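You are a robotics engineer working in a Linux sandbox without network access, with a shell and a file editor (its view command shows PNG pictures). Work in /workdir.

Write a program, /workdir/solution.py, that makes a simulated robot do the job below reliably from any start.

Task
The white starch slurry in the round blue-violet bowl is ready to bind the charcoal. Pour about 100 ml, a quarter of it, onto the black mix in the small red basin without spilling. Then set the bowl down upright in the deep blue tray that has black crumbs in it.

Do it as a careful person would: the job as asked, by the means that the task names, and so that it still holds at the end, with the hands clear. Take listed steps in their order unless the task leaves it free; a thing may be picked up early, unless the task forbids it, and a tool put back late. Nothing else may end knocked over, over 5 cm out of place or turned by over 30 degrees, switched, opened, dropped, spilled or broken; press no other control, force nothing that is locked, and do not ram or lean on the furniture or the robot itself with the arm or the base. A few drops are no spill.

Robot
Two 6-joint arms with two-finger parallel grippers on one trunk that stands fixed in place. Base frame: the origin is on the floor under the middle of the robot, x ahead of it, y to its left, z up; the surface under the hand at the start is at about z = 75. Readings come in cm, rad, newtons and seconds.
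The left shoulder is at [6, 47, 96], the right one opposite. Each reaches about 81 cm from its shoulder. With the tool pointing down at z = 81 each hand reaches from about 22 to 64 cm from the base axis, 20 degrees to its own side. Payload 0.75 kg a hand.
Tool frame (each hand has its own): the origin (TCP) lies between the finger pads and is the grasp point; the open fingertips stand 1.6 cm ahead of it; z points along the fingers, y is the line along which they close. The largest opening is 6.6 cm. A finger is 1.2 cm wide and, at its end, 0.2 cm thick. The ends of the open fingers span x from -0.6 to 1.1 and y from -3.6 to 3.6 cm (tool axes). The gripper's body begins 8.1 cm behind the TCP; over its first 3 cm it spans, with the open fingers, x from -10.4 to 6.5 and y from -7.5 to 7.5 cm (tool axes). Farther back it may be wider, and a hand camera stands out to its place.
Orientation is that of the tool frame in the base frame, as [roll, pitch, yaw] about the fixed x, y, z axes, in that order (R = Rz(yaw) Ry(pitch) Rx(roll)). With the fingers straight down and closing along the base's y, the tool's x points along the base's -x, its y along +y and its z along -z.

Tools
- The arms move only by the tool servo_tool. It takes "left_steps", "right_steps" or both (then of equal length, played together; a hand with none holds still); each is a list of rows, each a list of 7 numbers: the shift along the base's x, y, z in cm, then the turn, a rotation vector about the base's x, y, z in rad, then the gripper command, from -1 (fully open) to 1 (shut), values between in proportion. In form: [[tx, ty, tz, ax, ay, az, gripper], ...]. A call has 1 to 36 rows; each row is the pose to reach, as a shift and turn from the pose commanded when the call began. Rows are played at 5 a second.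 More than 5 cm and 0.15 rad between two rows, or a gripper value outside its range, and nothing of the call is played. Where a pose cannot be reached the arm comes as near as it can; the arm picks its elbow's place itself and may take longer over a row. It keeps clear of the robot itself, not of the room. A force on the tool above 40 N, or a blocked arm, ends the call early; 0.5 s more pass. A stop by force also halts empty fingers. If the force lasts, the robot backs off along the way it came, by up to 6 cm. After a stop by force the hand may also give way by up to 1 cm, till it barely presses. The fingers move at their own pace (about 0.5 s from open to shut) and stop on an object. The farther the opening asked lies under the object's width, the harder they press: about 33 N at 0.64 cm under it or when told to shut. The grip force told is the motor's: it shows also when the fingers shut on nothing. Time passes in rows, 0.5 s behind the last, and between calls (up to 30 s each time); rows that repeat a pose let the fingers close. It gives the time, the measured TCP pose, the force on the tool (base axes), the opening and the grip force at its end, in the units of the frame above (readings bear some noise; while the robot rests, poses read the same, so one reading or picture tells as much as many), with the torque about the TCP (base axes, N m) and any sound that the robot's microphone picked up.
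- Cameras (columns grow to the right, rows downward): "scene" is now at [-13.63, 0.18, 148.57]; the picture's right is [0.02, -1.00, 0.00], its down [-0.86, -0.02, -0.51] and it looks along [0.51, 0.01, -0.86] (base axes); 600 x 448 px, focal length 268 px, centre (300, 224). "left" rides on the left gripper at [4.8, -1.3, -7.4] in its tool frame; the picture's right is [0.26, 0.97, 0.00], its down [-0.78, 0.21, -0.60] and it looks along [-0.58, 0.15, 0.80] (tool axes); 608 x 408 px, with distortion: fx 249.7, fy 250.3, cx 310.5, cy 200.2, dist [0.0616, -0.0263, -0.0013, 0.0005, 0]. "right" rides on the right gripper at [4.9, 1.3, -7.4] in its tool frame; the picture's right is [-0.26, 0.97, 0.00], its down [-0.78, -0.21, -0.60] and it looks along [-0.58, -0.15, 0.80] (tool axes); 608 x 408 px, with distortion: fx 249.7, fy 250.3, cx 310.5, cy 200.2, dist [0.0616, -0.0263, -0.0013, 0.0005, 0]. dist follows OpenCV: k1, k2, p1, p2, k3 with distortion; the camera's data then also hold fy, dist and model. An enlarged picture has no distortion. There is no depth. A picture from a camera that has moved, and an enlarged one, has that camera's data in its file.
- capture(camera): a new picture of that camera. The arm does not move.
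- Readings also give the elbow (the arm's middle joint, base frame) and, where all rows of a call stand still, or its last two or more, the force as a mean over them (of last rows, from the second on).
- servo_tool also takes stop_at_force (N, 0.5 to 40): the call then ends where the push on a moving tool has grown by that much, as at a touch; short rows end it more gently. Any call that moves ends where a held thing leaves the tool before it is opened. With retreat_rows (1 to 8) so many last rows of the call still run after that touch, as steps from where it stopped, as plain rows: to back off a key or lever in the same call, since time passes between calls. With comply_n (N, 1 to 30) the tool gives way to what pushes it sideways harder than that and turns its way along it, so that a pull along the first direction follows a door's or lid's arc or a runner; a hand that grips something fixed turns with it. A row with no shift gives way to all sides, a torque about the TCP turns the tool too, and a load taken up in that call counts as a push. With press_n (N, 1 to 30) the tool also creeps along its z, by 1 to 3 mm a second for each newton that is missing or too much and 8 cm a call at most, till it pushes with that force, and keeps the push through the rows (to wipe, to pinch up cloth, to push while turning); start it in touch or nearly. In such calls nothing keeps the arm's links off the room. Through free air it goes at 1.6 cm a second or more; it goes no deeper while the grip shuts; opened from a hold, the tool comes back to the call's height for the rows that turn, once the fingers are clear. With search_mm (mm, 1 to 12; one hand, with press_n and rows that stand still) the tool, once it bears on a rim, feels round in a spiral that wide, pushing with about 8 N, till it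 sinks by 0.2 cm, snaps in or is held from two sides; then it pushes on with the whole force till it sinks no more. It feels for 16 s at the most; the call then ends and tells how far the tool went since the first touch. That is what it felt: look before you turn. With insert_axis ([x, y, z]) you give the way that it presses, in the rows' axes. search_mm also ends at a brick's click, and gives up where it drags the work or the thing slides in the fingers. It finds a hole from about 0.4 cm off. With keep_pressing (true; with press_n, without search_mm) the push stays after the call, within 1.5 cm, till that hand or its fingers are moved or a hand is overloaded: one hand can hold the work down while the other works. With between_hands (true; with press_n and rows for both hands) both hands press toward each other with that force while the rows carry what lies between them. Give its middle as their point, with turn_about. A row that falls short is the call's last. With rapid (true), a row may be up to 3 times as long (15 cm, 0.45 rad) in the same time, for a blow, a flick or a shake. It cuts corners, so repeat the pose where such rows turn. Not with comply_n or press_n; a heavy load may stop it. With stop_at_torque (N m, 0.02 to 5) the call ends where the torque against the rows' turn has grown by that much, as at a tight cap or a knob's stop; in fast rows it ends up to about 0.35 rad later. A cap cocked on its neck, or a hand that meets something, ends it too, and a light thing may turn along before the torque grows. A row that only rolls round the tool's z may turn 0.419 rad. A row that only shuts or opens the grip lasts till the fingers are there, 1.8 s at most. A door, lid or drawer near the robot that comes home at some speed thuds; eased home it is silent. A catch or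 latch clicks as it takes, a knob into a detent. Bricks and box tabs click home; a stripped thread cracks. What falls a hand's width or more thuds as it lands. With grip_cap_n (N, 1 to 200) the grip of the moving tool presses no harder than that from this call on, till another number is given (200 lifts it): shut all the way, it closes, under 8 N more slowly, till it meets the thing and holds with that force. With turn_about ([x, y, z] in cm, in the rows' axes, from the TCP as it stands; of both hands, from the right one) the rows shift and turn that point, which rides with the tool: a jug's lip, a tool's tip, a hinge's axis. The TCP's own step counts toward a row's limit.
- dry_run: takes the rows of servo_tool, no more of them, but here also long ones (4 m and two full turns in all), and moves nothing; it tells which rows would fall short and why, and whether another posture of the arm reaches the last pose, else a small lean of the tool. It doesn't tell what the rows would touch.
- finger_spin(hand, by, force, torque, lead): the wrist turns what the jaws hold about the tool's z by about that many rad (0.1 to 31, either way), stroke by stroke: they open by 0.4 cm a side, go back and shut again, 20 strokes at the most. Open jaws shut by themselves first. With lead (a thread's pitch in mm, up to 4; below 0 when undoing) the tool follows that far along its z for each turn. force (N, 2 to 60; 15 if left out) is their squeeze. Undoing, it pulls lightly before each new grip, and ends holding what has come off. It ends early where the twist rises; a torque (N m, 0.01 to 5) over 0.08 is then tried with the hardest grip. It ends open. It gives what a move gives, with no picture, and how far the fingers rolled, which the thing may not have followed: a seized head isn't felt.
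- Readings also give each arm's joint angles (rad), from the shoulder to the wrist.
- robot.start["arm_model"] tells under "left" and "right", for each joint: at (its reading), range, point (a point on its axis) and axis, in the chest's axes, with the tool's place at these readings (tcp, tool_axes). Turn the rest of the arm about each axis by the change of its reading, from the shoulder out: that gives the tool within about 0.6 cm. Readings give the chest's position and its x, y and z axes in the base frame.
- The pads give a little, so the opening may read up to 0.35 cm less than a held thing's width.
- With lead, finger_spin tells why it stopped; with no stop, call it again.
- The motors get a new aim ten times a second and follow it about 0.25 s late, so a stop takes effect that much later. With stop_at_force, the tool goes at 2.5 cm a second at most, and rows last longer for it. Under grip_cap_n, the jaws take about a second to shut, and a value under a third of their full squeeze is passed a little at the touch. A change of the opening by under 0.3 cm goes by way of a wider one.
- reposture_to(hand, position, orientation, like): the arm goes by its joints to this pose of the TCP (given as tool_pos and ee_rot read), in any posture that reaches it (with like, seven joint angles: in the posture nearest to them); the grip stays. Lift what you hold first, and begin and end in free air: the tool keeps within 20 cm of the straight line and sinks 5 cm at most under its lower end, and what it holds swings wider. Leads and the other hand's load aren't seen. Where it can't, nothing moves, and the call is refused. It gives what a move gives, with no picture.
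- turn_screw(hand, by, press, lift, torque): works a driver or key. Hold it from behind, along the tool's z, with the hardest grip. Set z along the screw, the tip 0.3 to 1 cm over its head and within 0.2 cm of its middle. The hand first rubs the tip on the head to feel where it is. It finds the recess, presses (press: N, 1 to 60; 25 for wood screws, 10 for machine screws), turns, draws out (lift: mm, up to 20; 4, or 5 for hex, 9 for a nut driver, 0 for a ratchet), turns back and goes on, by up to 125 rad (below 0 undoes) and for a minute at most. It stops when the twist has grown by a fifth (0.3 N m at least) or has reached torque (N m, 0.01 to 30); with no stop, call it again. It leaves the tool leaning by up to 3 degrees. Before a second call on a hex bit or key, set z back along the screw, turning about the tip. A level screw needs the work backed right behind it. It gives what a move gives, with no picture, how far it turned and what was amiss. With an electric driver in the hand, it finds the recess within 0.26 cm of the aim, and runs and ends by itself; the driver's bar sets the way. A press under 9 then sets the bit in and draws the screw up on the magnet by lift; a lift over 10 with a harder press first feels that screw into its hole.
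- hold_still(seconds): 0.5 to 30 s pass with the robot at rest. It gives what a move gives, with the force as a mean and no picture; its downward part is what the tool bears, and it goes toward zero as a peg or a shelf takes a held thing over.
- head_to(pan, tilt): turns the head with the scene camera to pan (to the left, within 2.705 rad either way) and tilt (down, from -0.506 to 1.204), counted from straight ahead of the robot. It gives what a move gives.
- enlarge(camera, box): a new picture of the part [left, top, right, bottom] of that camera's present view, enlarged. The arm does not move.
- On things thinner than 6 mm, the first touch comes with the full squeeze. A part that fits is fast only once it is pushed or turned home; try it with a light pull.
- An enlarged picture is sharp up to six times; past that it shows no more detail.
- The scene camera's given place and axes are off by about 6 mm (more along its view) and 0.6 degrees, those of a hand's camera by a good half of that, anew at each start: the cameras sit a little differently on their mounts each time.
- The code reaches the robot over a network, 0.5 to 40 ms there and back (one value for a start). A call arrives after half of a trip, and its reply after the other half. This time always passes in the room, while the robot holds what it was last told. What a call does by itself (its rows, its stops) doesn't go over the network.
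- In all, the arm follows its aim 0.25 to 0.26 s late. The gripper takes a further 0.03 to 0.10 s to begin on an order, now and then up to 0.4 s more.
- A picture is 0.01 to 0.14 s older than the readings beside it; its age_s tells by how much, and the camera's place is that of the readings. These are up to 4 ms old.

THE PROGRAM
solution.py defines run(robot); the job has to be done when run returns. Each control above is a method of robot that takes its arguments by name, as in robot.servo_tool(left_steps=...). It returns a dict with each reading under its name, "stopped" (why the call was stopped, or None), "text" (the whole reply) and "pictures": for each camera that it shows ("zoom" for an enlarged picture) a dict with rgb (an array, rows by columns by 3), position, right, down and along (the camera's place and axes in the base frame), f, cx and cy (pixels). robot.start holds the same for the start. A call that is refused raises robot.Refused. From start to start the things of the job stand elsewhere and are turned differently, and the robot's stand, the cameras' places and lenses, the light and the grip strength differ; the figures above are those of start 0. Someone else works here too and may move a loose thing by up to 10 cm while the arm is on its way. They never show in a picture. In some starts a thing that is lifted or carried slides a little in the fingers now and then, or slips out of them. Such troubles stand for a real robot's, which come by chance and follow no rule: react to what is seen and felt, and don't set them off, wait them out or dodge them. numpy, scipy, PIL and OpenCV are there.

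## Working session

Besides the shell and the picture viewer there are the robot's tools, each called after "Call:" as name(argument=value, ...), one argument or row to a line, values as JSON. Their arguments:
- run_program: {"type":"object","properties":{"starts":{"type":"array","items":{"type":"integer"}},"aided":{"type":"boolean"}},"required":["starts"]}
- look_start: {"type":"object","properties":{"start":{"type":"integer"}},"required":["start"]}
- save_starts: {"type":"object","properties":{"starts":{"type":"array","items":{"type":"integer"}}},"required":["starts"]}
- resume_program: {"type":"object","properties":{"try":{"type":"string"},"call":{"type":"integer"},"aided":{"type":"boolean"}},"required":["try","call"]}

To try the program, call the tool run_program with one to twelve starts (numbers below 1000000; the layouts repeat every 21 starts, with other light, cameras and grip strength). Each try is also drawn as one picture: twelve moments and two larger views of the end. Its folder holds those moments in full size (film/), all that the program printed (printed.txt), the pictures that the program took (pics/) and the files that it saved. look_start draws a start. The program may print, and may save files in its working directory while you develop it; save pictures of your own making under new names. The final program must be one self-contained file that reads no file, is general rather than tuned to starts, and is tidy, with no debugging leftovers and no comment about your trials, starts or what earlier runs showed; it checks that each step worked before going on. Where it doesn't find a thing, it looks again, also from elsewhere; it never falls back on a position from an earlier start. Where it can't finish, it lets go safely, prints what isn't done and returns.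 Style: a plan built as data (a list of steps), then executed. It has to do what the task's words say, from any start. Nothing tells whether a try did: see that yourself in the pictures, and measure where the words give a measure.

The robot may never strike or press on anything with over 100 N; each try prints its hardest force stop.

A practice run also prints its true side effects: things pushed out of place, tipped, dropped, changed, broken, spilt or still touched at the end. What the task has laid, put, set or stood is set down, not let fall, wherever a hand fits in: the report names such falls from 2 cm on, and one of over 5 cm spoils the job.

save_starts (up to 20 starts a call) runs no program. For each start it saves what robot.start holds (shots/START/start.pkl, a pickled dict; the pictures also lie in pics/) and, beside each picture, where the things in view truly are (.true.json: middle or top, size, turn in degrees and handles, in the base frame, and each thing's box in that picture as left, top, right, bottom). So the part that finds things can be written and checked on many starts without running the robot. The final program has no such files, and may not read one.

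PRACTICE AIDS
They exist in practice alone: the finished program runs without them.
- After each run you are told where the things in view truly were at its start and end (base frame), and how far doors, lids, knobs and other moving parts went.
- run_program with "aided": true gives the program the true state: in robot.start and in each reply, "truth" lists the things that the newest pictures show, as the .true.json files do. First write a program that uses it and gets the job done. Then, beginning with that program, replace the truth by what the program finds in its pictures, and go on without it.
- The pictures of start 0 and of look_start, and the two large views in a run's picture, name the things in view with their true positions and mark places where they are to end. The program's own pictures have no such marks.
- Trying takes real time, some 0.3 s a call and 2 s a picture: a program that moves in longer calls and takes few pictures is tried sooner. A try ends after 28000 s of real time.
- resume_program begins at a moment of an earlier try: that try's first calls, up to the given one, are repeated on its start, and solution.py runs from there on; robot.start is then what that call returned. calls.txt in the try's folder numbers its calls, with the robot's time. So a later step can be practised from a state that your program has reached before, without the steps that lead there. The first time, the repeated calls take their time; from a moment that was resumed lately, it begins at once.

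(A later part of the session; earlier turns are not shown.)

```bash
cd /workdir && grep -c WEAK runs/016_*/notes.txt; cut -c1-170 runs/016_start3/notes.txt | sed 's/, /,/g; s/ ,/,/g' | grep -v 'stayed\|tray \[' | head -32; echo; cut -c1-170 runs/016_start8/notes.txt | sed 's/, /,/g; s/ ,/,/g' | grep -v 'stayed\|tray \[' | head -42;  grep -h -B1 -A1 'TROUBLE\|WEAK' runs/016_start{6,11,8}/notes.txt | cut -c1-170
```

```text
runs/016_start1/notes.txt:0
runs/016_start11/notes.txt:46
runs/016_start2/notes.txt:0
runs/016_start3/notes.txt:0
runs/016_start6/notes.txt:0
runs/016_start8/notes.txt:0
  11.7 #5 mount [-0.79,-0.46] -0.79
  11.7 #5 level 403.72 0. [52.12,-2.75,84.78] 0. || true [52.0,-3.0,80.1] tilt 0
  11.7 #7 ===== 0
  11.7 #7 ways [(140,2.59),(120,3.45),(110,3.51)]
  24.8 #12 hand sees [-0.27,-0.27,0.02] [-0.92,-0.68] 0.42
  34.1 #18 held [52.22,-2.72,84.69] tilt 0.16 seen 0.75 grip [ 8.62,-5.05] [-0.31,-1.12,-3.43] w 0.36 || true [52.0,-3.0,80.1] tilt 0
  35.2 #19 up w 0.33 ff 32.6 F [1.6,-1.0,-9.5] 10 tcp [45.14,2.61,79.65] [51.8,-2.8,80.1] 0 rel [-6.66,5.41,-0.45]
  36.3 #20 up w 0.33 ff 33.2 F [0.5,-1.2,-13.6] 14 tcp [45. ,2.81,79.84] [51.6,-2.6,80.2] 1 rel [-6.6,5.41,-0.36]
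  37.4 #21 up w 0.33 ff 32.9 F [-0.5,-0.5,-15.4] 15 tcp [44.64,2.97,80.03] [51.3,-2.5,80.3] 2 rel [-6.66,5.47,-0.27]
  38.5 #22 up w 0.33 ff 33.1 F [4.6,-4.4,-17.7] 19 tcp [44.34,2.96,80.39] [51.0,-2.4,80.5] 3 rel [-6.66,5.36,-0.11]
  39.6 #23 up w 0.33 ff 32.5 F [8.9,-9.2,-21.5] 25 tcp [44.19,3.1,80.63] [50.8,-2.3,80.6] 4 rel [-6.61,5.4,0.03]
  40.8 #24 up w 0.35 ff 33. F [15.1,-17.2,-25.0] 34 tcp [44.03,3.28,80.73] [50.6,-2.3,80.7] 4 rel [-6.57,5.58,0.03]
  41.8 #25 STOPPED stopped in row 3 (left hand): the force on the tool passed its limit at 40 N (the readings are from after the stop); the commanded pose is now the meas
  41.8 #25 TROUBLE the arm was stopped: stopped in row 3 (left hand): the force on the tool passed its limit at 40 N (the readings are from after the stop); the commanded
  41.8 #26 held [50.94,-2.19,85.31] tilt 4.82 seen 0.69 grip [ 8.5,-5.11] [ 1. ,-1.25,-3.24] w 0.35 || true [50.5,-2.2,80.7] tilt 5
  44.7 #28 held [52.8,-3.16,84.63] tilt 0.35 seen 0.75 grip [ 8.67,-5.01] [-0.89,-0.58,-4.57] w 0.38 || true [52.5,-3.4,80.2] tilt 0
  53.1 #33 ===== 1
  53.1 #33 ways [(140,2.59),(120,3.47),(110,3.5)]
  58.2 #37 hand sees [-0.19,-0.27,-0.09] [-1.1,-0.73] 0.43
  67.5 #43 held [52.25,-2.64,84.73] tilt 0.97 seen 0.74 grip [ 8.62,-4.97] [ 0.89,-0.94,-1.22] w 0.33 || true [52.0,-2.9,80.3] tilt 1
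  68.6 #44 up w 0.33 ff 33. F [-1.8,2.1,-4.8] 6 tcp [45.43,2.8,79.73] [51.9,-2.8,80.1] 0 rel [-6.47,5.6,-0.37]
  69.7 #45 up w 0.33 ff 32.3 F [0.3,0.1,-14.1] 14 tcp [45.36,2.93,79.88] [51.8,-2.7,80.2] 1 rel [-6.44,5.63,-0.32]
  70.8 #46 up w 0.33 ff 32.3 F [4.3,-4.4,-16.9] 18 tcp [45.12,3.01,80.15] [51.7,-2.6,80.4] 2 rel [-6.58,5.61,-0.25]
  71.9 #47 up w 0.33 ff 33. F [10.3,-11.1,-20.0] 25 tcp [45.05,3.12,80.33] [51.6,-2.4,80.4] 2 rel [-6.55,5.52,-0.07]
  73.0 #48 up w 0.33 ff 33. F [7.2,-9.0,-22.4] 25 tcp [44.96,3.21,80.6 ] [51.5,-2.4,80.6] 3 rel [-6.54,5.61,0.  ]
  74.2 #49 up w 0.33 ff 33.6 F [11.0,-14.4,-26.6] 32 tcp [44.95,3.24,81.11] [51.5,-2.3,81.0] 4 rel [-6.55,5.54,0.11]
  75.2 #50 up w 0.33 ff 32.9 F [18.6,-22.3,-26.5] 39 tcp [44.99,3.18,81.78] [51.5,-2.4,81.5] 5 rel [-6.51,5.58,0.28]
  76.0 #51 STOPPED stopped in row 1 (left hand): the force on the tool passed its limit at 40 N (the readings are from after the stop); the commanded pose is now the meas
  76.0 #51 TROUBLE the arm was stopped: stopped in row 1 (left hand): the force on the tool passed its limit at 40 N (the readings are from after the stop); the commanded
  76.0 #52 held [51.77,-2.37,86.09] tilt 5.15 seen 0.68 grip [ 8.49,-5.12] [ 0.83,-1.05,-0.49] w 0.33 || true [51.4,-2.3,81.5] tilt 5
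  79.1 #54 held [52.67,-3.03,84.96] tilt 2.48 seen 0.78 grip [ 8.61,-5.  ] [ 0.73,-0.71,-1.68] w 0.33 || true [52.6,-3.4,80.4] tilt 3
  86.3 #59 ===== 2

  12.2 #5 mount [-0.29,-0.14] -0.02
  12.2 #5 level 405.13 0. [49.14,2.9,84.78] 0. || true [49.7,2.5,80.1] tilt 0
  12.2 #7 ===== 0
  12.2 #7 ways [(130,1.35),(120,2.12),(140,2.22)]
  25.0 #12 hand sees [ 0.41,-0.26,0.82] [-0.78,0.91] 0.42
  34.2 #18 held [49.66,2.93,84.58] tilt 0.19 seen 0.78 grip [ 8.17,-4.12] [-1.56,0.01,-0.61] w 0.37 || true [50.0,2.6,80.1] tilt 0
  35.4 #19 up w 0.34 ff 33. F [4.3,-5.1,-12.1] 14 tcp [44.25,9.26,80.56] [49.9,2.7,80.2] 0 rel [-5.65,6.56,0.36]
  36.5 #20 up w 0.34 ff 32.9 F [3.5,-3.6,-15.7] 16 tcp [44.07,9.54,80.68] [49.8,2.9,80.3] 1 rel [-5.73,6.64,0.38]
  37.6 #21 up w 0.36 ff 32.7 F [1.9,-3.1,-17.4] 18 tcp [43.93,9.66,81.43] [49.6,3.1,80.7] 3 rel [-5.67,6.56,0.73]
  38.7 #22 up w 0.36 ff 33.4 F [6.1,-6.6,-16.5] 19 tcp [43.88,9.69,82.42] [49.6,3.1,81.8] 2 rel [-5.72,6.59,0.62]
  39.9 #23 up w 0.36 ff 33. F [1.7,-1.7,-18.0] 18 tcp [43.82,9.75,83.36] [49.5,3.2,82.6] 3 rel [-5.68,6.55,0.76]
  41.0 #24 up w 0.36 ff 32.8 F [-0.7,0.8,-16.9] 17 tcp [43.82,9.78,84.54] [49.5,3.2,83.7] 3 rel [-5.68,6.58,0.84]
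  42.1 #25 up w 0.36 ff 33.5 F [-0.4,-0.1,-17.5] 18 tcp [43.82,9.74,85.59] [49.5,3.2,84.8] 3 rel [-5.68,6.54,0.79]
  42.8 #26 side w 0.36 ff 32.9 F [-0.6,1.2,-17.1] 17 tcp [44.39,10.27,85.67] [50.3,3.8,85.0] 3 rel [-5.91,6.47,0.67]
  43.6 #27 side w 0.36 ff 33.4 F [-1.0,-1.3,-15.0] 15 tcp [44.94,10.76,85.73] [50.9,4.4,85.0] 3 rel [-5.96,6.36,0.73]
  44.3 #28 side w 0.36 ff 32.4 F [-0.2,-0.4,-13.6] 14 tcp [45.43,11.25,85.84] [51.5,4.9,85.1] 3 rel [-6.07,6.35,0.74]
  45.0 #29 side w 0.36 ff 33.5 F [0.1,0.5,-15.9] 16 tcp [45.95,11.8,85.89] [52.1,5.6,85.2] 3 rel [-6.15,6.2,0.69]
  45.7 #30 side w 0.36 ff 32.4 F [12.3,-10.4,-10.6] 19 tcp [45.56,11.16,85.94] [51.6,4.9,85.3] 2 rel [-6.04,6.26,0.64]
  46.5 #31 side w 0.36 ff 32.6 F [7.0,-5.4,-12.8] 16 tcp [45.05,10.61,85.94] [51.0,4.2,85.3] 2 rel [-5.95,6.41,0.64]
  47.2 #32 side w 0.36 ff 32.9 F [3.3,-1.9,-13.7] 14 tcp [44.55,10.04,86.04] [50.4,3.6,85.4] 2 rel [-5.85,6.44,0.64]
  47.9 #33 side w 0.36 ff 32.9 F [5.0,-4.7,-13.7] 15 tcp [44.03,9.46,86.08] [49.8,2.9,85.4] 2 rel [-5.77,6.56,0.68]
  48.6 #34 side w 0.36 ff 32.4 F [6.8,-6.8,-14.0] 17 tcp [44.62,10.07,86.08] [50.4,3.6,85.4] 2 rel [-5.78,6.47,0.68]
  49.4 #35 side w 0.36 ff 32.7 F [6.2,-6.5,-13.8] 16 tcp [45.09,10.63,86.06] [51.0,4.2,85.4] 2 rel [-5.91,6.43,0.66]
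  50.1 #36 side w 0.36 ff 33.3 F [12.7,-11.8,-10.9] 20 tcp [45.62,11.06,86.2 ] [51.6,4.7,85.5] 2 rel [-5.98,6.36,0.7 ]
  50.8 #37 side w 0.36 ff 33.8 F [3.0,-3.5,-12.4] 13 tcp [46.04,11.58,86.16] [52.1,5.3,85.5] 2 rel [-6.06,6.28,0.66]
  51.5 #38 side w 0.36 ff 32.6 F [-3.6,3.1,-12.7] 14 tcp [45.54,11.11,86.17] [51.5,4.8,85.5] 2 rel [-5.96,6.31,0.67]
  52.2 #39 side w 0.42 ff 33.1 F [5.5,-3.3,-10.1] 12 tcp [45.04,10.57,86.16] [51.0,4.1,84.9] 3 rel [-5.96,6.47,1.26]
  53.0 #40 side w 0.41 ff 32.9 F [1.7,-0.9,-13.2] 13 tcp [44.46,10.01,86.2 ] [50.4,3.4,84.7] 4 rel [-5.94,6.61,1.5 ]
  53.7 #41 side w 0.41 ff 33.3 F [4.5,-4.6,-12.1] 14 tcp [43.89,9.32,86.27] [49.7,2.6,84.8] 4 rel [-5.81,6.72,1.47]
  57.0 #42 radial w 0.41 ff 33. F [14.6,-15.6,-11.8] 24 tcp [41.81,11.85,85.28] [47.6,5.1,84.2] 1 rel [-5.79,6.75,1.08]
  60.4 #43 radial w 0.41 ff 33.1 F [-14.6,15.3,-4.7] 22 tcp [44.27,9.05,85.68] [50.1,2.3,84.6] 1 rel [-5.83,6.75,1.08]
  62.7 #44 vert w 0.41 ff 32.9 F [-0.2,0.1,-17.3] 17 tcp [44.46,9.29,86.52] [50.3,2.6,85.2] 3 rel [-5.84,6.69,1.32]
  65.0 #45 vert w 0.41 ff 33. F [2.0,-1.4,1.2] 3 tcp [44.57,8.91,85.54] [50.3,2.1,84.5] 1 rel [-5.73,6.81,1.04]
  68.1 #46 vert w 0.41 ff 33.5 F [-6.3,5.4,-1.3] 8 tcp [44.22,9.23,82.35] [50.0,2.5,81.2] 2 rel [-5.78,6.73,1.15]
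  68.1 #47 held [49.82,2.82,85.61] tilt 1.69 seen 0.79 grip [ 8.42,-3.5 ] [-3.44,-0.28,-1.25] w 0.41 || true [50.0,2.5,81.2] tilt 2
  71.1 #49 held [50.15,2.64,84.86] tilt 2.28 seen 0.8 grip [ 8.44,-3.62] [-3.46,0.03,-0.65] w 0.41 || true [50.6,2.1,80.4] tilt 2
  79.4 #54 ===== 1
  79.4 #54 ways [(130,1.37),(140,2.22),(100,2.95)]
  84.5 #58 hand sees [ 0.43,-0.27,0.84] [-0.93,0.96] 0.42
  93.7 #64 held [50.31,2.44,84.65] tilt 0.2 seen 0.81 grip [ 8.09,-4.23] [-1.34,0.01,0.47] w 0.33 || true [50.7,2.1,80.1] tilt 0
  94.9 #65 up w 0.33 ff 33.2 F [5.5,-6.7,-12.2] 15 tcp [45.14,8.8,80.51] [50.7,2.2,80.2] 0 rel [-5.56,6.6,0.31]
  96.0 #66 up w 0.33 ff 33.1 F [2.2,-2.8,-15.2] 16 tcp [44.96,9.13,80.68] [50.5,2.4,80.3] 1 rel [-5.54,6.73,0.38]
 161.7 #118 STOPPED stopped in row 3 (left hand): the force on the tool passed its limit at 40 N (the readings are from after the stop); the commanded pose is now the mea
 161.7 #118 TROUBLE the arm was stopped: stopped in row 3 (left hand): the force on the tool passed its limit at 40 N (the readings are from after the stop); the commande
 161.7 #119 held [48.81,-1.53,85.87] tilt 5.38 seen 0.8 grip [ 8.86,-4.19] [ 0.89, 0.96,-3.68] w 0.42 || true [47.7, -1.3, 81.5] tilt 6
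--
  27.0 #14 stayed [ 0.17,-0.05,-0.18] 0.91
  34.5 #17 WEAK 20.9 0.4
  34.5 #18 held [52.77,-4.99,84.67] tilt 0.38 seen 0.78 grip [ 8.39,-3.81] [-3.18,-1.81, 2.28] w 0.4 || true [53.3, -4.7, 80.2] tilt 0
  35.8 #19 WEAK 20.6 0.39
  35.8 #19 up w 0.39 ff 20.6 F [-10.1, 7.9, -7.7] 15 tcp [50.11, 2.99,81.53] [53.2, -4.7, 80.4] 3 rel [-3.09, 7.69, 1.13]
  36.9 #20 WEAK 20.8 0.43
  36.9 #20 up w 0.43 ff 20.8 F [-4.1, 4.4, -10.8] 12 tcp [50.23, 3.05,82.21] [53.4, -4.5, 80.9] 4 rel [-3.17, 7.55, 1.31]
  38.0 #21 WEAK 21.3 0.43
  38.0 #21 up w 0.43 ff 21.3 F [9.7, -8.4, -11.3] 17 tcp [50.29, 3.02,82.93] [53.4, -4.5, 81.5] 4 rel [-3.11, 7.52, 1.43]
  39.2 #22 WEAK 20.9 0.43
  39.2 #22 up w 0.43 ff 20.9 F [12.7, -12.7, -12.5] 22 tcp [50.4 , 2.96,83.7 ] [53.6, -4.6, 82.3] 4 rel [-3.2 , 7.56, 1.4 ]
  40.4 #23 WEAK 20.7 0.43
  40.4 #23 up w 0.43 ff 20.7 F [5.8, -5.1, -17.6] 19 tcp [50.47, 3.  ,84.35] [53.7, -4.6, 82.8] 5 rel [-3.23, 7.6 , 1.55]
  41.5 #24 WEAK 21.2 0.43
  41.5 #24 up w 0.43 ff 21.2 F [6.8, -5.8, -18.2] 20 tcp [50.64, 3.02,85.2 ] [53.7, -4.6, 83.7] 5 rel [-3.06, 7.62, 1.5 ]
  42.6 #25 WEAK 20.5 0.43
  42.6 #25 up w 0.43 ff 20.5 F [12.1, -10.6, -20.4] 26 tcp [50.7 , 3.16,85.74] [53.9, -4.5, 84.2] 5 rel [-3.2 , 7.66, 1.54]
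  43.4 #26 WEAK 21.2 0.43
  43.4 #26 side w 0.43 ff 21.2 F [11.9, -10.7, -18.7] 25 tcp [51.25, 3.66,86.02] [54.5, -3.9, 84.4] 5 rel [-3.25, 7.56, 1.62]
  44.1 #27 WEAK 21.1 0.43
  44.1 #27 side w 0.43 ff 21.1 F [24.0, -20.3, -16.5] 36 tcp [51.81, 4.25,86.02] [55.2, -3.3, 84.5] 5 rel [-3.39, 7.55, 1.52]
  44.9 #28 WEAK 20.4 0.43
  44.9 #28 side w 0.43 ff 20.4 F [17.8, -14.7, -16.7] 28 tcp [52.44, 4.9 ,86.15] [55.9, -2.6, 84.6] 5 rel [-3.46, 7.5 , 1.55]
  45.8 #29 STOPPED stopped in row 1 (left hand): the force on the tool passed its limit at 40 N (the readings are from after the stop); the commanded pose is now the meas
  45.8 #29 WEAK 21. 0.43
  45.8 #29 side w 0.43 ff 21. F [2.2, -0.8, -2.3] 3 tcp [52.8 , 5.26,85.94] [56.3, -2.2, 84.5] 5 rel [-3.5 , 7.46, 1.44]
  46.6 #30 WEAK 20.9 0.43
  46.6 #30 side w 0.43 ff 20.9 F [-21.5, 18.8, -5.5] 29 tcp [52.  , 4.76,85.85] [55.3, -2.8, 84.2] 6 rel [-3.3 , 7.56, 1.65]
  47.5 #31 WEAK 21.4 0.43
  47.5 #31 side w 0.43 ff 21.4 F [-5.0, 4.9, -2.7] 8 tcp [51.29, 3.94,85.8 ] [54.6, -3.6, 84.2] 6 rel [-3.31, 7.54, 1.6 ]
  48.3 #32 WEAK 21.7 0.43
  48.3 #32 side w 0.43 ff 21.7 F [-21.6, 18.6, -6.9] 29 tcp [50.55, 3.17,85.78] [53.7, -4.3, 84.2] 6 rel [-3.15, 7.47, 1.58]
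  49.0 #33 WEAK 21.6 0.43
  49.0 #33 side w 0.43 ff 21.6 F [3.9, -2.1, -1.6] 5 tcp [49.9 , 2.5 ,85.64] [52.9, -5.1, 84.0] 6 rel [-3.  , 7.6 , 1.64]
  49.8 #34 WEAK 21. 0.43
  49.8 #34 side w 0.43 ff 21. F [-14.1, 12.3, -5.4] 19 tcp [50.38, 3.07,85.68] [53.5, -4.5, 84.0] 6 rel [-3.12, 7.57, 1.68]
  50.5 #35 WEAK 21. 0.43
  50.5 #35 side w 0.43 ff 21. F [-0.7, -1.1, -1.9] 2 tcp [50.83, 3.55,85.67] [54.0, -4.0, 84.0] 6 rel [-3.17, 7.55, 1.67]
  51.3 #36 WEAK 21.2 0.43
  51.3 #36 side w 0.43 ff 21.2 F [-18.8, 16.3, -6.0] 26 tcp [51.39, 4.22,85.6 ] [54.7, -3.3, 83.9] 6 rel [-3.31, 7.52, 1.7 ]
  52.1 #37 WEAK 21.3 0.43
  52.1 #37 side w 0.43 ff 21.3 F [5.4, -5.0, -2.1] 8 tcp [51.93, 4.83,85.23] [55.4, -2.6, 83.7] 6 rel [-3.47, 7.43, 1.53]
  52.9 #38 WEAK 21.4 0.43
  52.9 #38 side w 0.43 ff 21.4 F [-10.4, 7.9, -5.8] 14 tcp [51.38, 4.25,85.22] [54.7, -3.3, 83.6] 6 rel [-3.32, 7.55, 1.62]
  53.6 #39 WEAK 20.6 0.43
  53.6 #39 side w 0.43 ff 20.6 F [-3.4, 3.3, -5.7] 7 tcp [50.77, 3.59,85.28] [54.0, -3.9, 83.6] 6 rel [-3.23, 7.49, 1.68]
  54.5 #40 WEAK 20.7 0.43
  54.5 #40 side w 0.43 ff 20.7 F [-13.1, 10.8, -7.8] 19 tcp [50.04, 3.07,84.88] [53.2, -4.5, 83.3] 6 rel [-3.16, 7.57, 1.58]
  55.2 #41 WEAK 20.9 0.43
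  55.2 #41 side w 0.43 ff 20.9 F [-14.8, 13.3, -7.3] 21 tcp [49.56, 2.62,84.87] [52.6, -5.0, 83.3] 6 rel [-3.04, 7.62, 1.57]
  56.8 #42 STOPPED stopped in row 6 (left hand): the force on the tool passed its limit at 40 N (the readings are from after the stop); the commanded pose is now the meas
  56.8 #42 WEAK 21.3 0.39
  56.8 #42 TROUBLE the arm was stopped: stopped in row 6 (left hand): the force on the tool passed its limit at 40 N (the readings are from after the stop); the commanded
  56.8 #43 held [51.68,-4.77,85.24] tilt 6.98 seen 0.72 grip [ 8.55,-3.77] [-4.38,-1.41, 0.38] w 0.39 || true [51.7, -3.9, 80.9] tilt 7
  60.2 #44 WEAK 21.3 0.39
  60.2 #45 held [52.74,-5.49,84.85] tilt 1.38 seen 0.78 grip [ 8.39,-3.83] [-4.99,-2.15, 3.59] w 0.39 || true [53.3, -5.3, 80.3] tilt 1
--
  76.0 #56 stayed [ 0.14,-0.03,-0.13] 0.92
  83.6 #59 WEAK 20.4 0.37
  83.6 #60 held [52.48,-5.38,84.71] tilt 0.19 seen 0.81 grip [ 8.31,-4.03] [-2.96,-2.42, 3.19] w 0.37 || true [53.0, -5.1, 80.1] tilt 0
  84.8 #61 WEAK 21.3 0.37
  84.8 #61 up w 0.37 ff 21.3 F [0.4, -0.5, -9.2] 9 tcp [49.92, 2.66,80.77] [53.0, -5.0, 80.2] 1 rel [-3.08, 7.66, 0.57]
  85.9 #62 WEAK 21.1 0.37
  85.9 #62 up w 0.37 ff 21.1 F [10.9, -11.1, -11.7] 19 tcp [49.95, 2.92,80.98] [52.9, -4.8, 80.3] 1 rel [-2.95, 7.72, 0.68]
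  87.1 #63 WEAK 21.3 0.37
  87.1 #63 up w 0.37 ff 21.3 F [1.5, -2.4, -13.8] 14 tcp [49.97, 3.21,81.39] [52.9, -4.4, 80.4] 3 rel [-2.93, 7.61, 0.99]
  88.2 #64 WEAK 20.6 0.37
  88.2 #64 up w 0.37 ff 20.6 F [6.6, -6.3, -15.5] 18 tcp [49.87, 3.46,81.66] [52.9, -4.2, 80.6] 4 rel [-3.03, 7.66, 1.06]
  89.4 #65 WEAK 20.7 0.37
  89.4 #65 up w 0.37 ff 20.7 F [11.3, -10.1, -18.8] 24 tcp [49.85, 3.71,81.91] [53.0, -3.9, 80.7] 5 rel [-3.15, 7.61, 1.21]
  90.5 #66 WEAK 20.6 0.37
  90.5 #66 up w 0.37 ff 20.6 F [17.3, -17.0, -22.2] 33 tcp [49.75, 3.93,82.13] [52.9, -3.6, 80.8] 6 rel [-3.15, 7.53, 1.33]
  91.7 #67 STOPPED stopped in row 3 (left hand): the force on the tool passed its limit at 40 N (the readings are from after the stop); the commanded pose is now the meas
  91.7 #67 WEAK 20.7 0.37
  91.7 #67 TROUBLE the arm was stopped: stopped in row 3 (left hand): the force on the tool passed its limit at 40 N (the readings are from after the stop); the commanded
  91.7 #68 held [52.43,-3.96,85.48] tilt 6.43 seen 0.74 grip [ 8.25,-4.16] [-2.9 ,-2.25, 2.42] w 0.37 || true [52.8, -3.2, 80.9] tilt 6
  94.9 #69 WEAK 21. 0.42
  94.9 #70 held [53.08,-5.63,84.66] tilt 0.37 seen 0.79 grip [ 8.29,-4.01] [-4.48,-2.73, 2.65] w 0.42 || true [53.6, -5.3, 80.2] tilt 0
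--
 111.4 #81 stayed [ 0.06, 0.  ,-0.08] 0.91
 118.9 #84 WEAK 21.5 0.33
 118.9 #85 held [53.04,-5.64,84.69] tilt 0.43 seen 0.82 grip [ 8.39,-3.97] [-2.95,-1.77, 1.15] w 0.33 || true [53.5, -5.3, 80.2] tilt 0
 120.1 #86 WEAK 20.8 0.33
 120.1 #86 up w 0.33 ff 20.8 F [-5.4, 5.2, -8.6] 11 tcp [50.33, 2.45,81.07] [53.4, -5.2, 80.3] 1 rel [-3.07, 7.65, 0.77]
 121.3 #87 WEAK 20.7 0.34
 121.3 #87 up w 0.34 ff 20.7 F [-4.3, 3.6, -11.4] 13 tcp [50.26, 2.53,81.5 ] [53.4, -5.1, 80.5] 3 rel [-3.14, 7.63, 1.  ]
 122.4 #88 WEAK 21. 0.41
 122.4 #88 up w 0.41 ff 21. F [1.3, -1.6, -13.9] 14 tcp [50.09, 2.67,81.77] [53.3, -4.9, 80.6] 4 rel [-3.21, 7.57, 1.17]
 123.6 #89 WEAK 20.7 0.41
 123.6 #89 up w 0.41 ff 20.7 F [5.7, -5.6, -16.0] 18 tcp [50.01, 2.83,81.96] [53.2, -4.7, 80.7] 5 rel [-3.19, 7.53, 1.26]
 124.7 #90 WEAK 21. 0.39
 124.7 #90 up w 0.39 ff 21. F [6.3, -5.8, -18.6] 20 tcp [50.  , 2.92,82.58] [53.2, -4.6, 81.1] 6 rel [-3.2 , 7.52, 1.48]
 125.9 #91 WEAK 20.6 0.39
 125.9 #91 up w 0.39 ff 20.6 F [14.0, -12.0, -17.8] 26 tcp [50.13, 2.98,83.44] [53.4, -4.5, 81.9] 6 rel [-3.27, 7.48, 1.54]
 127.0 #92 WEAK 21. 0.39
 127.0 #92 up w 0.39 ff 21. F [9.6, -9.5, -18.7] 23 tcp [50.34, 2.98,84.41] [53.6, -4.5, 82.8] 6 rel [-3.26, 7.48, 1.61]
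 128.2 #93 WEAK 20.4 0.39
 128.2 #93 up w 0.39 ff 20.4 F [14.6, -14.3, -20.5] 29 tcp [50.49, 3.01,85.12] [53.8, -4.4, 83.5] 7 rel [-3.31, 7.41, 1.62]
 129.7 #94 STOPPED stopped in row 3 (left hand): the force on the tool passed its limit at 40 N (the readings are from after the stop); the commanded pose is now the meas
 129.7 #94 WEAK 21.2 0.39
 129.7 #94 TROUBLE the arm was stopped: stopped in row 3 (left hand): the force on the tool passed its limit at 40 N (the readings are from after the stop); the commanded
 129.7 #95 held [54.21,-5.24,89.2 ] tilt 6.32 seen 0.72 grip [ 8.48,-3.79] [-4.64,-1.24,-0.62] w 0.39 || true [54.3, -4.4, 84.8] tilt 6
 134.5 #96 WEAK 21.2 0.39
 134.5 #97 held [53.11,-5.52,84.78] tilt 1.28 seen 0.81 grip [ 8.4 ,-4.01] [-4.72,-0.95, 1.85] w 0.39 || true [53.6, -5.3, 80.3] tilt 1
```

```bash
cd /workdir && ls && cat build.sh && wc -l src/*.py && cat src/a_head.py src/c_robot.py
```

```text
__pycache__
an1.py
build.sh
cal1.py
cal2.py
dev.py
lm.py
m.png
m0.png
m1.png
mm.py
mont.py
pics
pm.py
runs
shots
sim.py
solution.py
src
src_v1
start0
tab.py
tl.py
tv.py
tv2.py
tv3.py
vis.py
x_depth.py
x_slip.py
cat src/a_head.py src/b_vision.py src/c_robot.py src/d_job.py src/e_plan.py $1 src/z_dev.py > solution.py
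python3 -c "import ast;ast.parse(open('solution.py').read())"
   90 src/a_head.py
  229 src/b_vision.py
  180 src/c_robot.py
  428 src/d_job.py
   62 src/e_plan.py
   37 src/z_dev.py
 1026 total
"""Pour a quarter of the slurry onto the charcoal mix, then stand the bowl in the deep blue tray.

The left hand pinches the bowl's rim, tips it over the basin and puts it back on the table,
where the fall of the level tells how much went out. The right hand then takes it to the tray.
All poses come from fitting the things' known outlines to pictures. Lengths are in cm.
"""
from collections import namedtuple

import cv2
import numpy as np
from scipy.ndimage import gaussian_filter1d
from scipy.optimize import least_squares
from scipy.spatial.transform import Rotation

TABLE = 75.0
UP = np.array([0.0, 0.0, 1.0])

# The bowl. Its frame lies in the middle of the rolled rim, z up, y toward the gripping hand.
RIM_RADIUS, RIM_TUBE, RIM_HEIGHT = 10.62, 0.52, 9.78
FOOT_RADIUS = 7.6
WALL_DEPTH = [-0.5, 0.0, 1.2, 3.0, 5.0, 7.0, 8.0, 8.6, 9.0, 9.15]
WALL_RADIUS = [10.6, 10.1, 9.65, 9.1, 8.5, 8.0, 7.72, 7.45, 7.1, 6.7]

BASIN_RADIUS, BASIN_TUBE, BASIN_HEIGHT, MIX_HEIGHT = 8.45, 0.42, 7.8, 3.0
TRAY_HALF, TRAY_CORNER, TRAY_TUBE = np.array([18.3, 14.15]), 2.6, 0.4
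TRAY_FLOOR_HALF, TRAY_FLOOR, TRAY_HEIGHT = np.array([16.4, 12.2]), 0.4, 5.5
PIPE_RADIUS, PIPE_TOP = 2.05, 12.0


# ---------------------------------------------------------------- geometry

def unit(v):
    v = np.asarray(v, float)
    return v / np.maximum(np.linalg.norm(v, axis=-1, keepdims=True), 1e-9)


def turn(axis, degrees):
    return Rotation.from_euler(axis, degrees, degrees=True).as_matrix()


def frame(position=(0, 0, 0), rotation=np.eye(3)):
    pose = np.eye(4)
    pose[:3, :3], pose[:3, 3] = rotation, position
    return pose


def place(pose, points):
    return np.asarray(points) @ pose[:3, :3].T + pose[:3, 3]


def difference(a, b):
    """Shift and rotation vector that lead from pose a to pose b."""
    return b[:3, 3] - a[:3, 3], Rotation.from_matrix(b[:3, :3] @ a[:3, :3].T).as_rotvec()


def blend(a, b, share):
    shift, spin = difference(a, b)
    return frame(a[:3, 3] + share * shift, Rotation.from_rotvec(share * spin).as_matrix() @ a[:3, :3])


def facing(centre, axis, toward):
    """Frame at centre with z along axis and y as near to toward as can be."""
    x = unit(np.cross(toward, axis))
    return frame(centre, np.column_stack([x, np.cross(axis, x), axis]))


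def heading(degrees):
    return np.array([np.cos(np.radians(degrees)), np.sin(np.radians(degrees)), 0.0])


def tilt_of(pose):
    return float(np.degrees(np.arccos(np.clip(pose[2, 2], -1, 1))))


def box_distance(points, half, corner):
    """Signed distance of points from a rounded rectangle about the origin."""
    d = np.abs(points[..., :2]) - half + corner
    return np.linalg.norm(np.maximum(d, 0), axis=-1) + np.minimum(d.max(axis=-1), 0) - corner


def slurry_volume(tilt, level):
    """Millilitres in the bowl at this tilt (degrees), up to a level counted from the rim's middle."""
    depth = np.linspace(WALL_DEPTH[0], WALL_DEPTH[-1], 400)
    radius = np.interp(depth, WALL_DEPTH, WALL_RADIUS)
    tilt = np.radians(max(tilt, 0.5))
    chord = np.clip((level + depth * np.cos(tilt)) / np.sin(tilt) / radius, -1, 1)
    area = radius ** 2 * (np.arccos(-chord) + chord * np.sqrt(1 - chord ** 2))
    return float(np.sum(area[1:] + area[:-1]) / 2 * (depth[1] - depth[0]))


# ---------------------------------------------------------------- the robot

class Trouble(Exception):
    """A step did not work out; the hands are to be freed and the plan made anew."""


JOINTS = [0, 1, 3, 4, 5, 6]
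JOINT_PLAY = np.array([4, 17, 8, 4, 5, 4]) * 1e-3   # how far friction holds each joint behind its command
WIDEST = 6.6
FINGERS_DOWN = np.diag([-1.0, 1.0, -1.0])


class Arm:
    """Kinematics of one arm, and joint paths turned into servo rows that lead the joints' friction."""

    def __init__(self, start, side):
        model, chest = start["arm_model"][side], np.array(start["chest position"])
        self.side, self.sign = side, 1 if side == "left" else -1
        self.home = np.array(model["at"])[JOINTS]
        self.limits = np.array(model["range"])[JOINTS]
        self.pivots = np.array(model["point"])[JOINTS] + chest
        self.axes = unit(np.array(model["axis"])[JOINTS])
        self.tool = frame(model["tcp"] + chest, Rotation.from_matrix(np.transpose(model["tool_axes"])).as_matrix())
        self.shoulder = self.pivots[1]
        self.command, self.lead = self.home.copy(), np.zeros(6)
        self.opening = WIDEST
        self.read(start)

    def read(self, reply):
        self.angles = np.array(reply[self.side + "_joint angles"])[JOINTS]
        self.width = reply[self.side + "_gripper_width"]
        self.pose = self.forward(self.angles)[0]

    def homeward(self, pose):
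        """The level direction from a pose to the shoulder."""
        return unit((self.shoulder - pose[:3, 3]) * [1, 1, 0])

    def forward(self, angles):
        """Tool pose and Jacobian at these joint angles."""
        chain, axes, pivots = np.eye(4), np.empty((6, 3)), np.empty((6, 3))
        turns = Rotation.from_rotvec(self.axes * (angles - self.home)[:, None]).as_matrix()
        for k, rotation in enumerate(turns):
            axes[k], pivots[k] = chain[:3, :3] @ self.axes[k], place(chain, self.pivots[k])
            chain = chain @ frame(self.pivots[k] - rotation @ self.pivots[k], rotation)
        pose = chain @ self.tool
        return pose, np.vstack([np.cross(axes, pose[:3, 3] - pivots).T, axes.T])

    def solve(self, pose, angles):
        """Joint angles for a pose, found from a nearby posture; None if it is out of reach."""
        weights = np.repeat([1.0, 20.0], 3)
        low, high = self.limits.T
        for _ in range(30):
            reached, jacobian = self.forward(angles)
            error = np.concatenate(difference(reached, pose)) * weights
            if np.linalg.norm(error) < 0.02:
                return angles
            jacobian = jacobian * weights[:, None]
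            step = np.linalg.solve(jacobian.T @ jacobian + 0.1 * np.eye(6), jacobian.T @ error)
            angles = np.clip(angles + step * min(1, 0.4 / np.abs(step).max()), low + 0.05, high - 0.05)
        return None

    def posture(self, pose):
        """Joint angles for a pose with the elbow up and the wrist bent down; None if there are none."""
        way = pose[:3, 3] - 20 * pose[:3, 2] - self.shoulder
        seed = np.array([-self.sign * np.arctan2(way[1], way[0]), 0.2, 1.5, 0.0, 1.2, 0.0])
        reached, jacobian = self.forward(seed)
        seed[5] = difference(reached, pose)[1] @ jacobian[3:, 5]
        angles = self.solve(pose, seed)
        return angles if angles is not None and angles[4] > 0.2 else None

    def trace(self, poses, angles):
        """Joint angles along a run of poses; None if any is out of reach."""
        path = []
        for pose in poses:
            angles = self.solve(pose, angles)
            if angles is None or angles[4] < 0.12:
                return None
            path.append(angles)
        return path

    def commands(self, path):
        """Joint commands that take the joints along a path from where they stand."""
        lead, commands = self.lead, []
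        for before, angles in zip([self.angles] + list(path), path):
            lead = np.clip(lead + 5 * (angles - before), -JOINT_PLAY, JOINT_PLAY)
            commands.append(self.command + angles - self.angles + lead - self.lead)
        return commands + commands[-1:] * 2

    def rows(self, commands):
        origin = self.forward(self.command)[0]
        return [[*map(float, np.concatenate(difference(origin, self.forward(command)[0]))), 1 - 2 * self.opening / WIDEST]
                for command in commands]

    def moved(self, command, reply):
        """Keep track of the command and of how far it is ahead of the joints."""
        before = self.angles
        self.read(reply)
        if reply["stopped"]:
            self.command, self.lead = self.angles.copy(), np.zeros(6)
        else:
            self.lead = np.clip(self.lead + command - self.command - (self.angles - before), -JOINT_PLAY, JOINT_PLAY)
            self.command = command


def ease(count):
    return (1 - np.cos(np.linspace(0, np.pi, max(int(np.ceil(count)), 3) + 1)[1:])) / 2


def line(a, b, speed):
    """Poses, one for each row, from a to b at a mean speed in cm/s, starting and ending gently."""
    shift, spin = difference(a, b)
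    length = max(np.linalg.norm(shift), 30 * np.linalg.norm(spin))
    return [blend(a, b, share) for share in ease(5 * length / speed + 2)]


class Body:
    """Both arms and the cameras."""

    def __init__(self, robot):
        self.robot = robot
        self.arms = {side: Arm(robot.start, side) for side in ("left", "right")}
        self.scene = None           # the newest scene picture
        self.mount = np.eye(4)      # how the scene camera sits off its given place

    def play(self, paths):
        """Run joint paths of equal length, given per arm."""
        commands = {arm: arm.commands(path) for arm, path in paths.items()}
        count = len(next(iter(commands.values())))
        for first in range(0, count, 36):
            parts = {arm: run[first:first + 36] for arm, run in commands.items()}
            reply = self.robot.servo_tool(**{arm.side + "_steps": arm.rows(part) for arm, part in parts.items()})
            for arm, part in parts.items():
                arm.moved(part[-1], reply)
            if reply["stopped"]:
                raise Trouble(f"the arm was stopped: {reply['stopped']}")

    def follow(self, arm, poses):
        path = arm.trace(poses, arm.angles)
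        if path is None:
            raise Trouble(f"the way is out of the {arm.side} arm's reach")
        self.play({arm: path})

    def move(self, arm, pose, speed):
        self.follow(arm, line(arm.pose, pose, speed))

    def swing(self, goals):
        """Take empty hands through free air to these joint angles."""
        count = max(np.abs((goal - arm.angles) * [1.3, 1.3, 1, 0.7, 0.7, 0.6]).max() for arm, goal in goals.items()) / 0.055
        self.play({arm: [arm.angles + share * (goal - arm.angles) for share in ease(count)]
                   for arm, goal in goals.items()})

    def set_fingers(self, arm, *openings):
        """Open or shut the fingers by way of these openings, with the arm still."""
        rows = []
        for arm.opening in openings:
            rows += arm.rows([arm.command] * 3)
        arm.moved(arm.command, self.robot.servo_tool(**{arm.side + "_steps": rows}))

    def wait(self, seconds):
        reply = self.robot.hold_still(seconds=seconds)
        for arm in self.arms.values():
            arm.read(reply)

    def overview(self):
        self.scene = self.robot.capture(camera="scene")["pictures"]["scene"]
        return View(self.scene, self.mount)

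    def close_up(self, point, radius):
        """An enlarged scene picture of the ball of this radius about a point."""
        whole = View(self.scene, self.mount)
        half = radius * whole.focal[0] / ((point - whole.eye) @ whole.axes[2]) * whole.size / whole.size[1]
        half = np.minimum(half, whole.size / 2)
        middle = np.clip(whole.project(point), half, whole.size - half)
        reply = self.robot.enlarge(camera="scene", box=[*map(float, middle - half), *map(float, middle + half)])
        return View(reply["pictures"]["zoom"], self.mount)

    def hand_view(self, arm):
        return View(self.robot.capture(camera=arm.side)["pictures"][arm.side])
```

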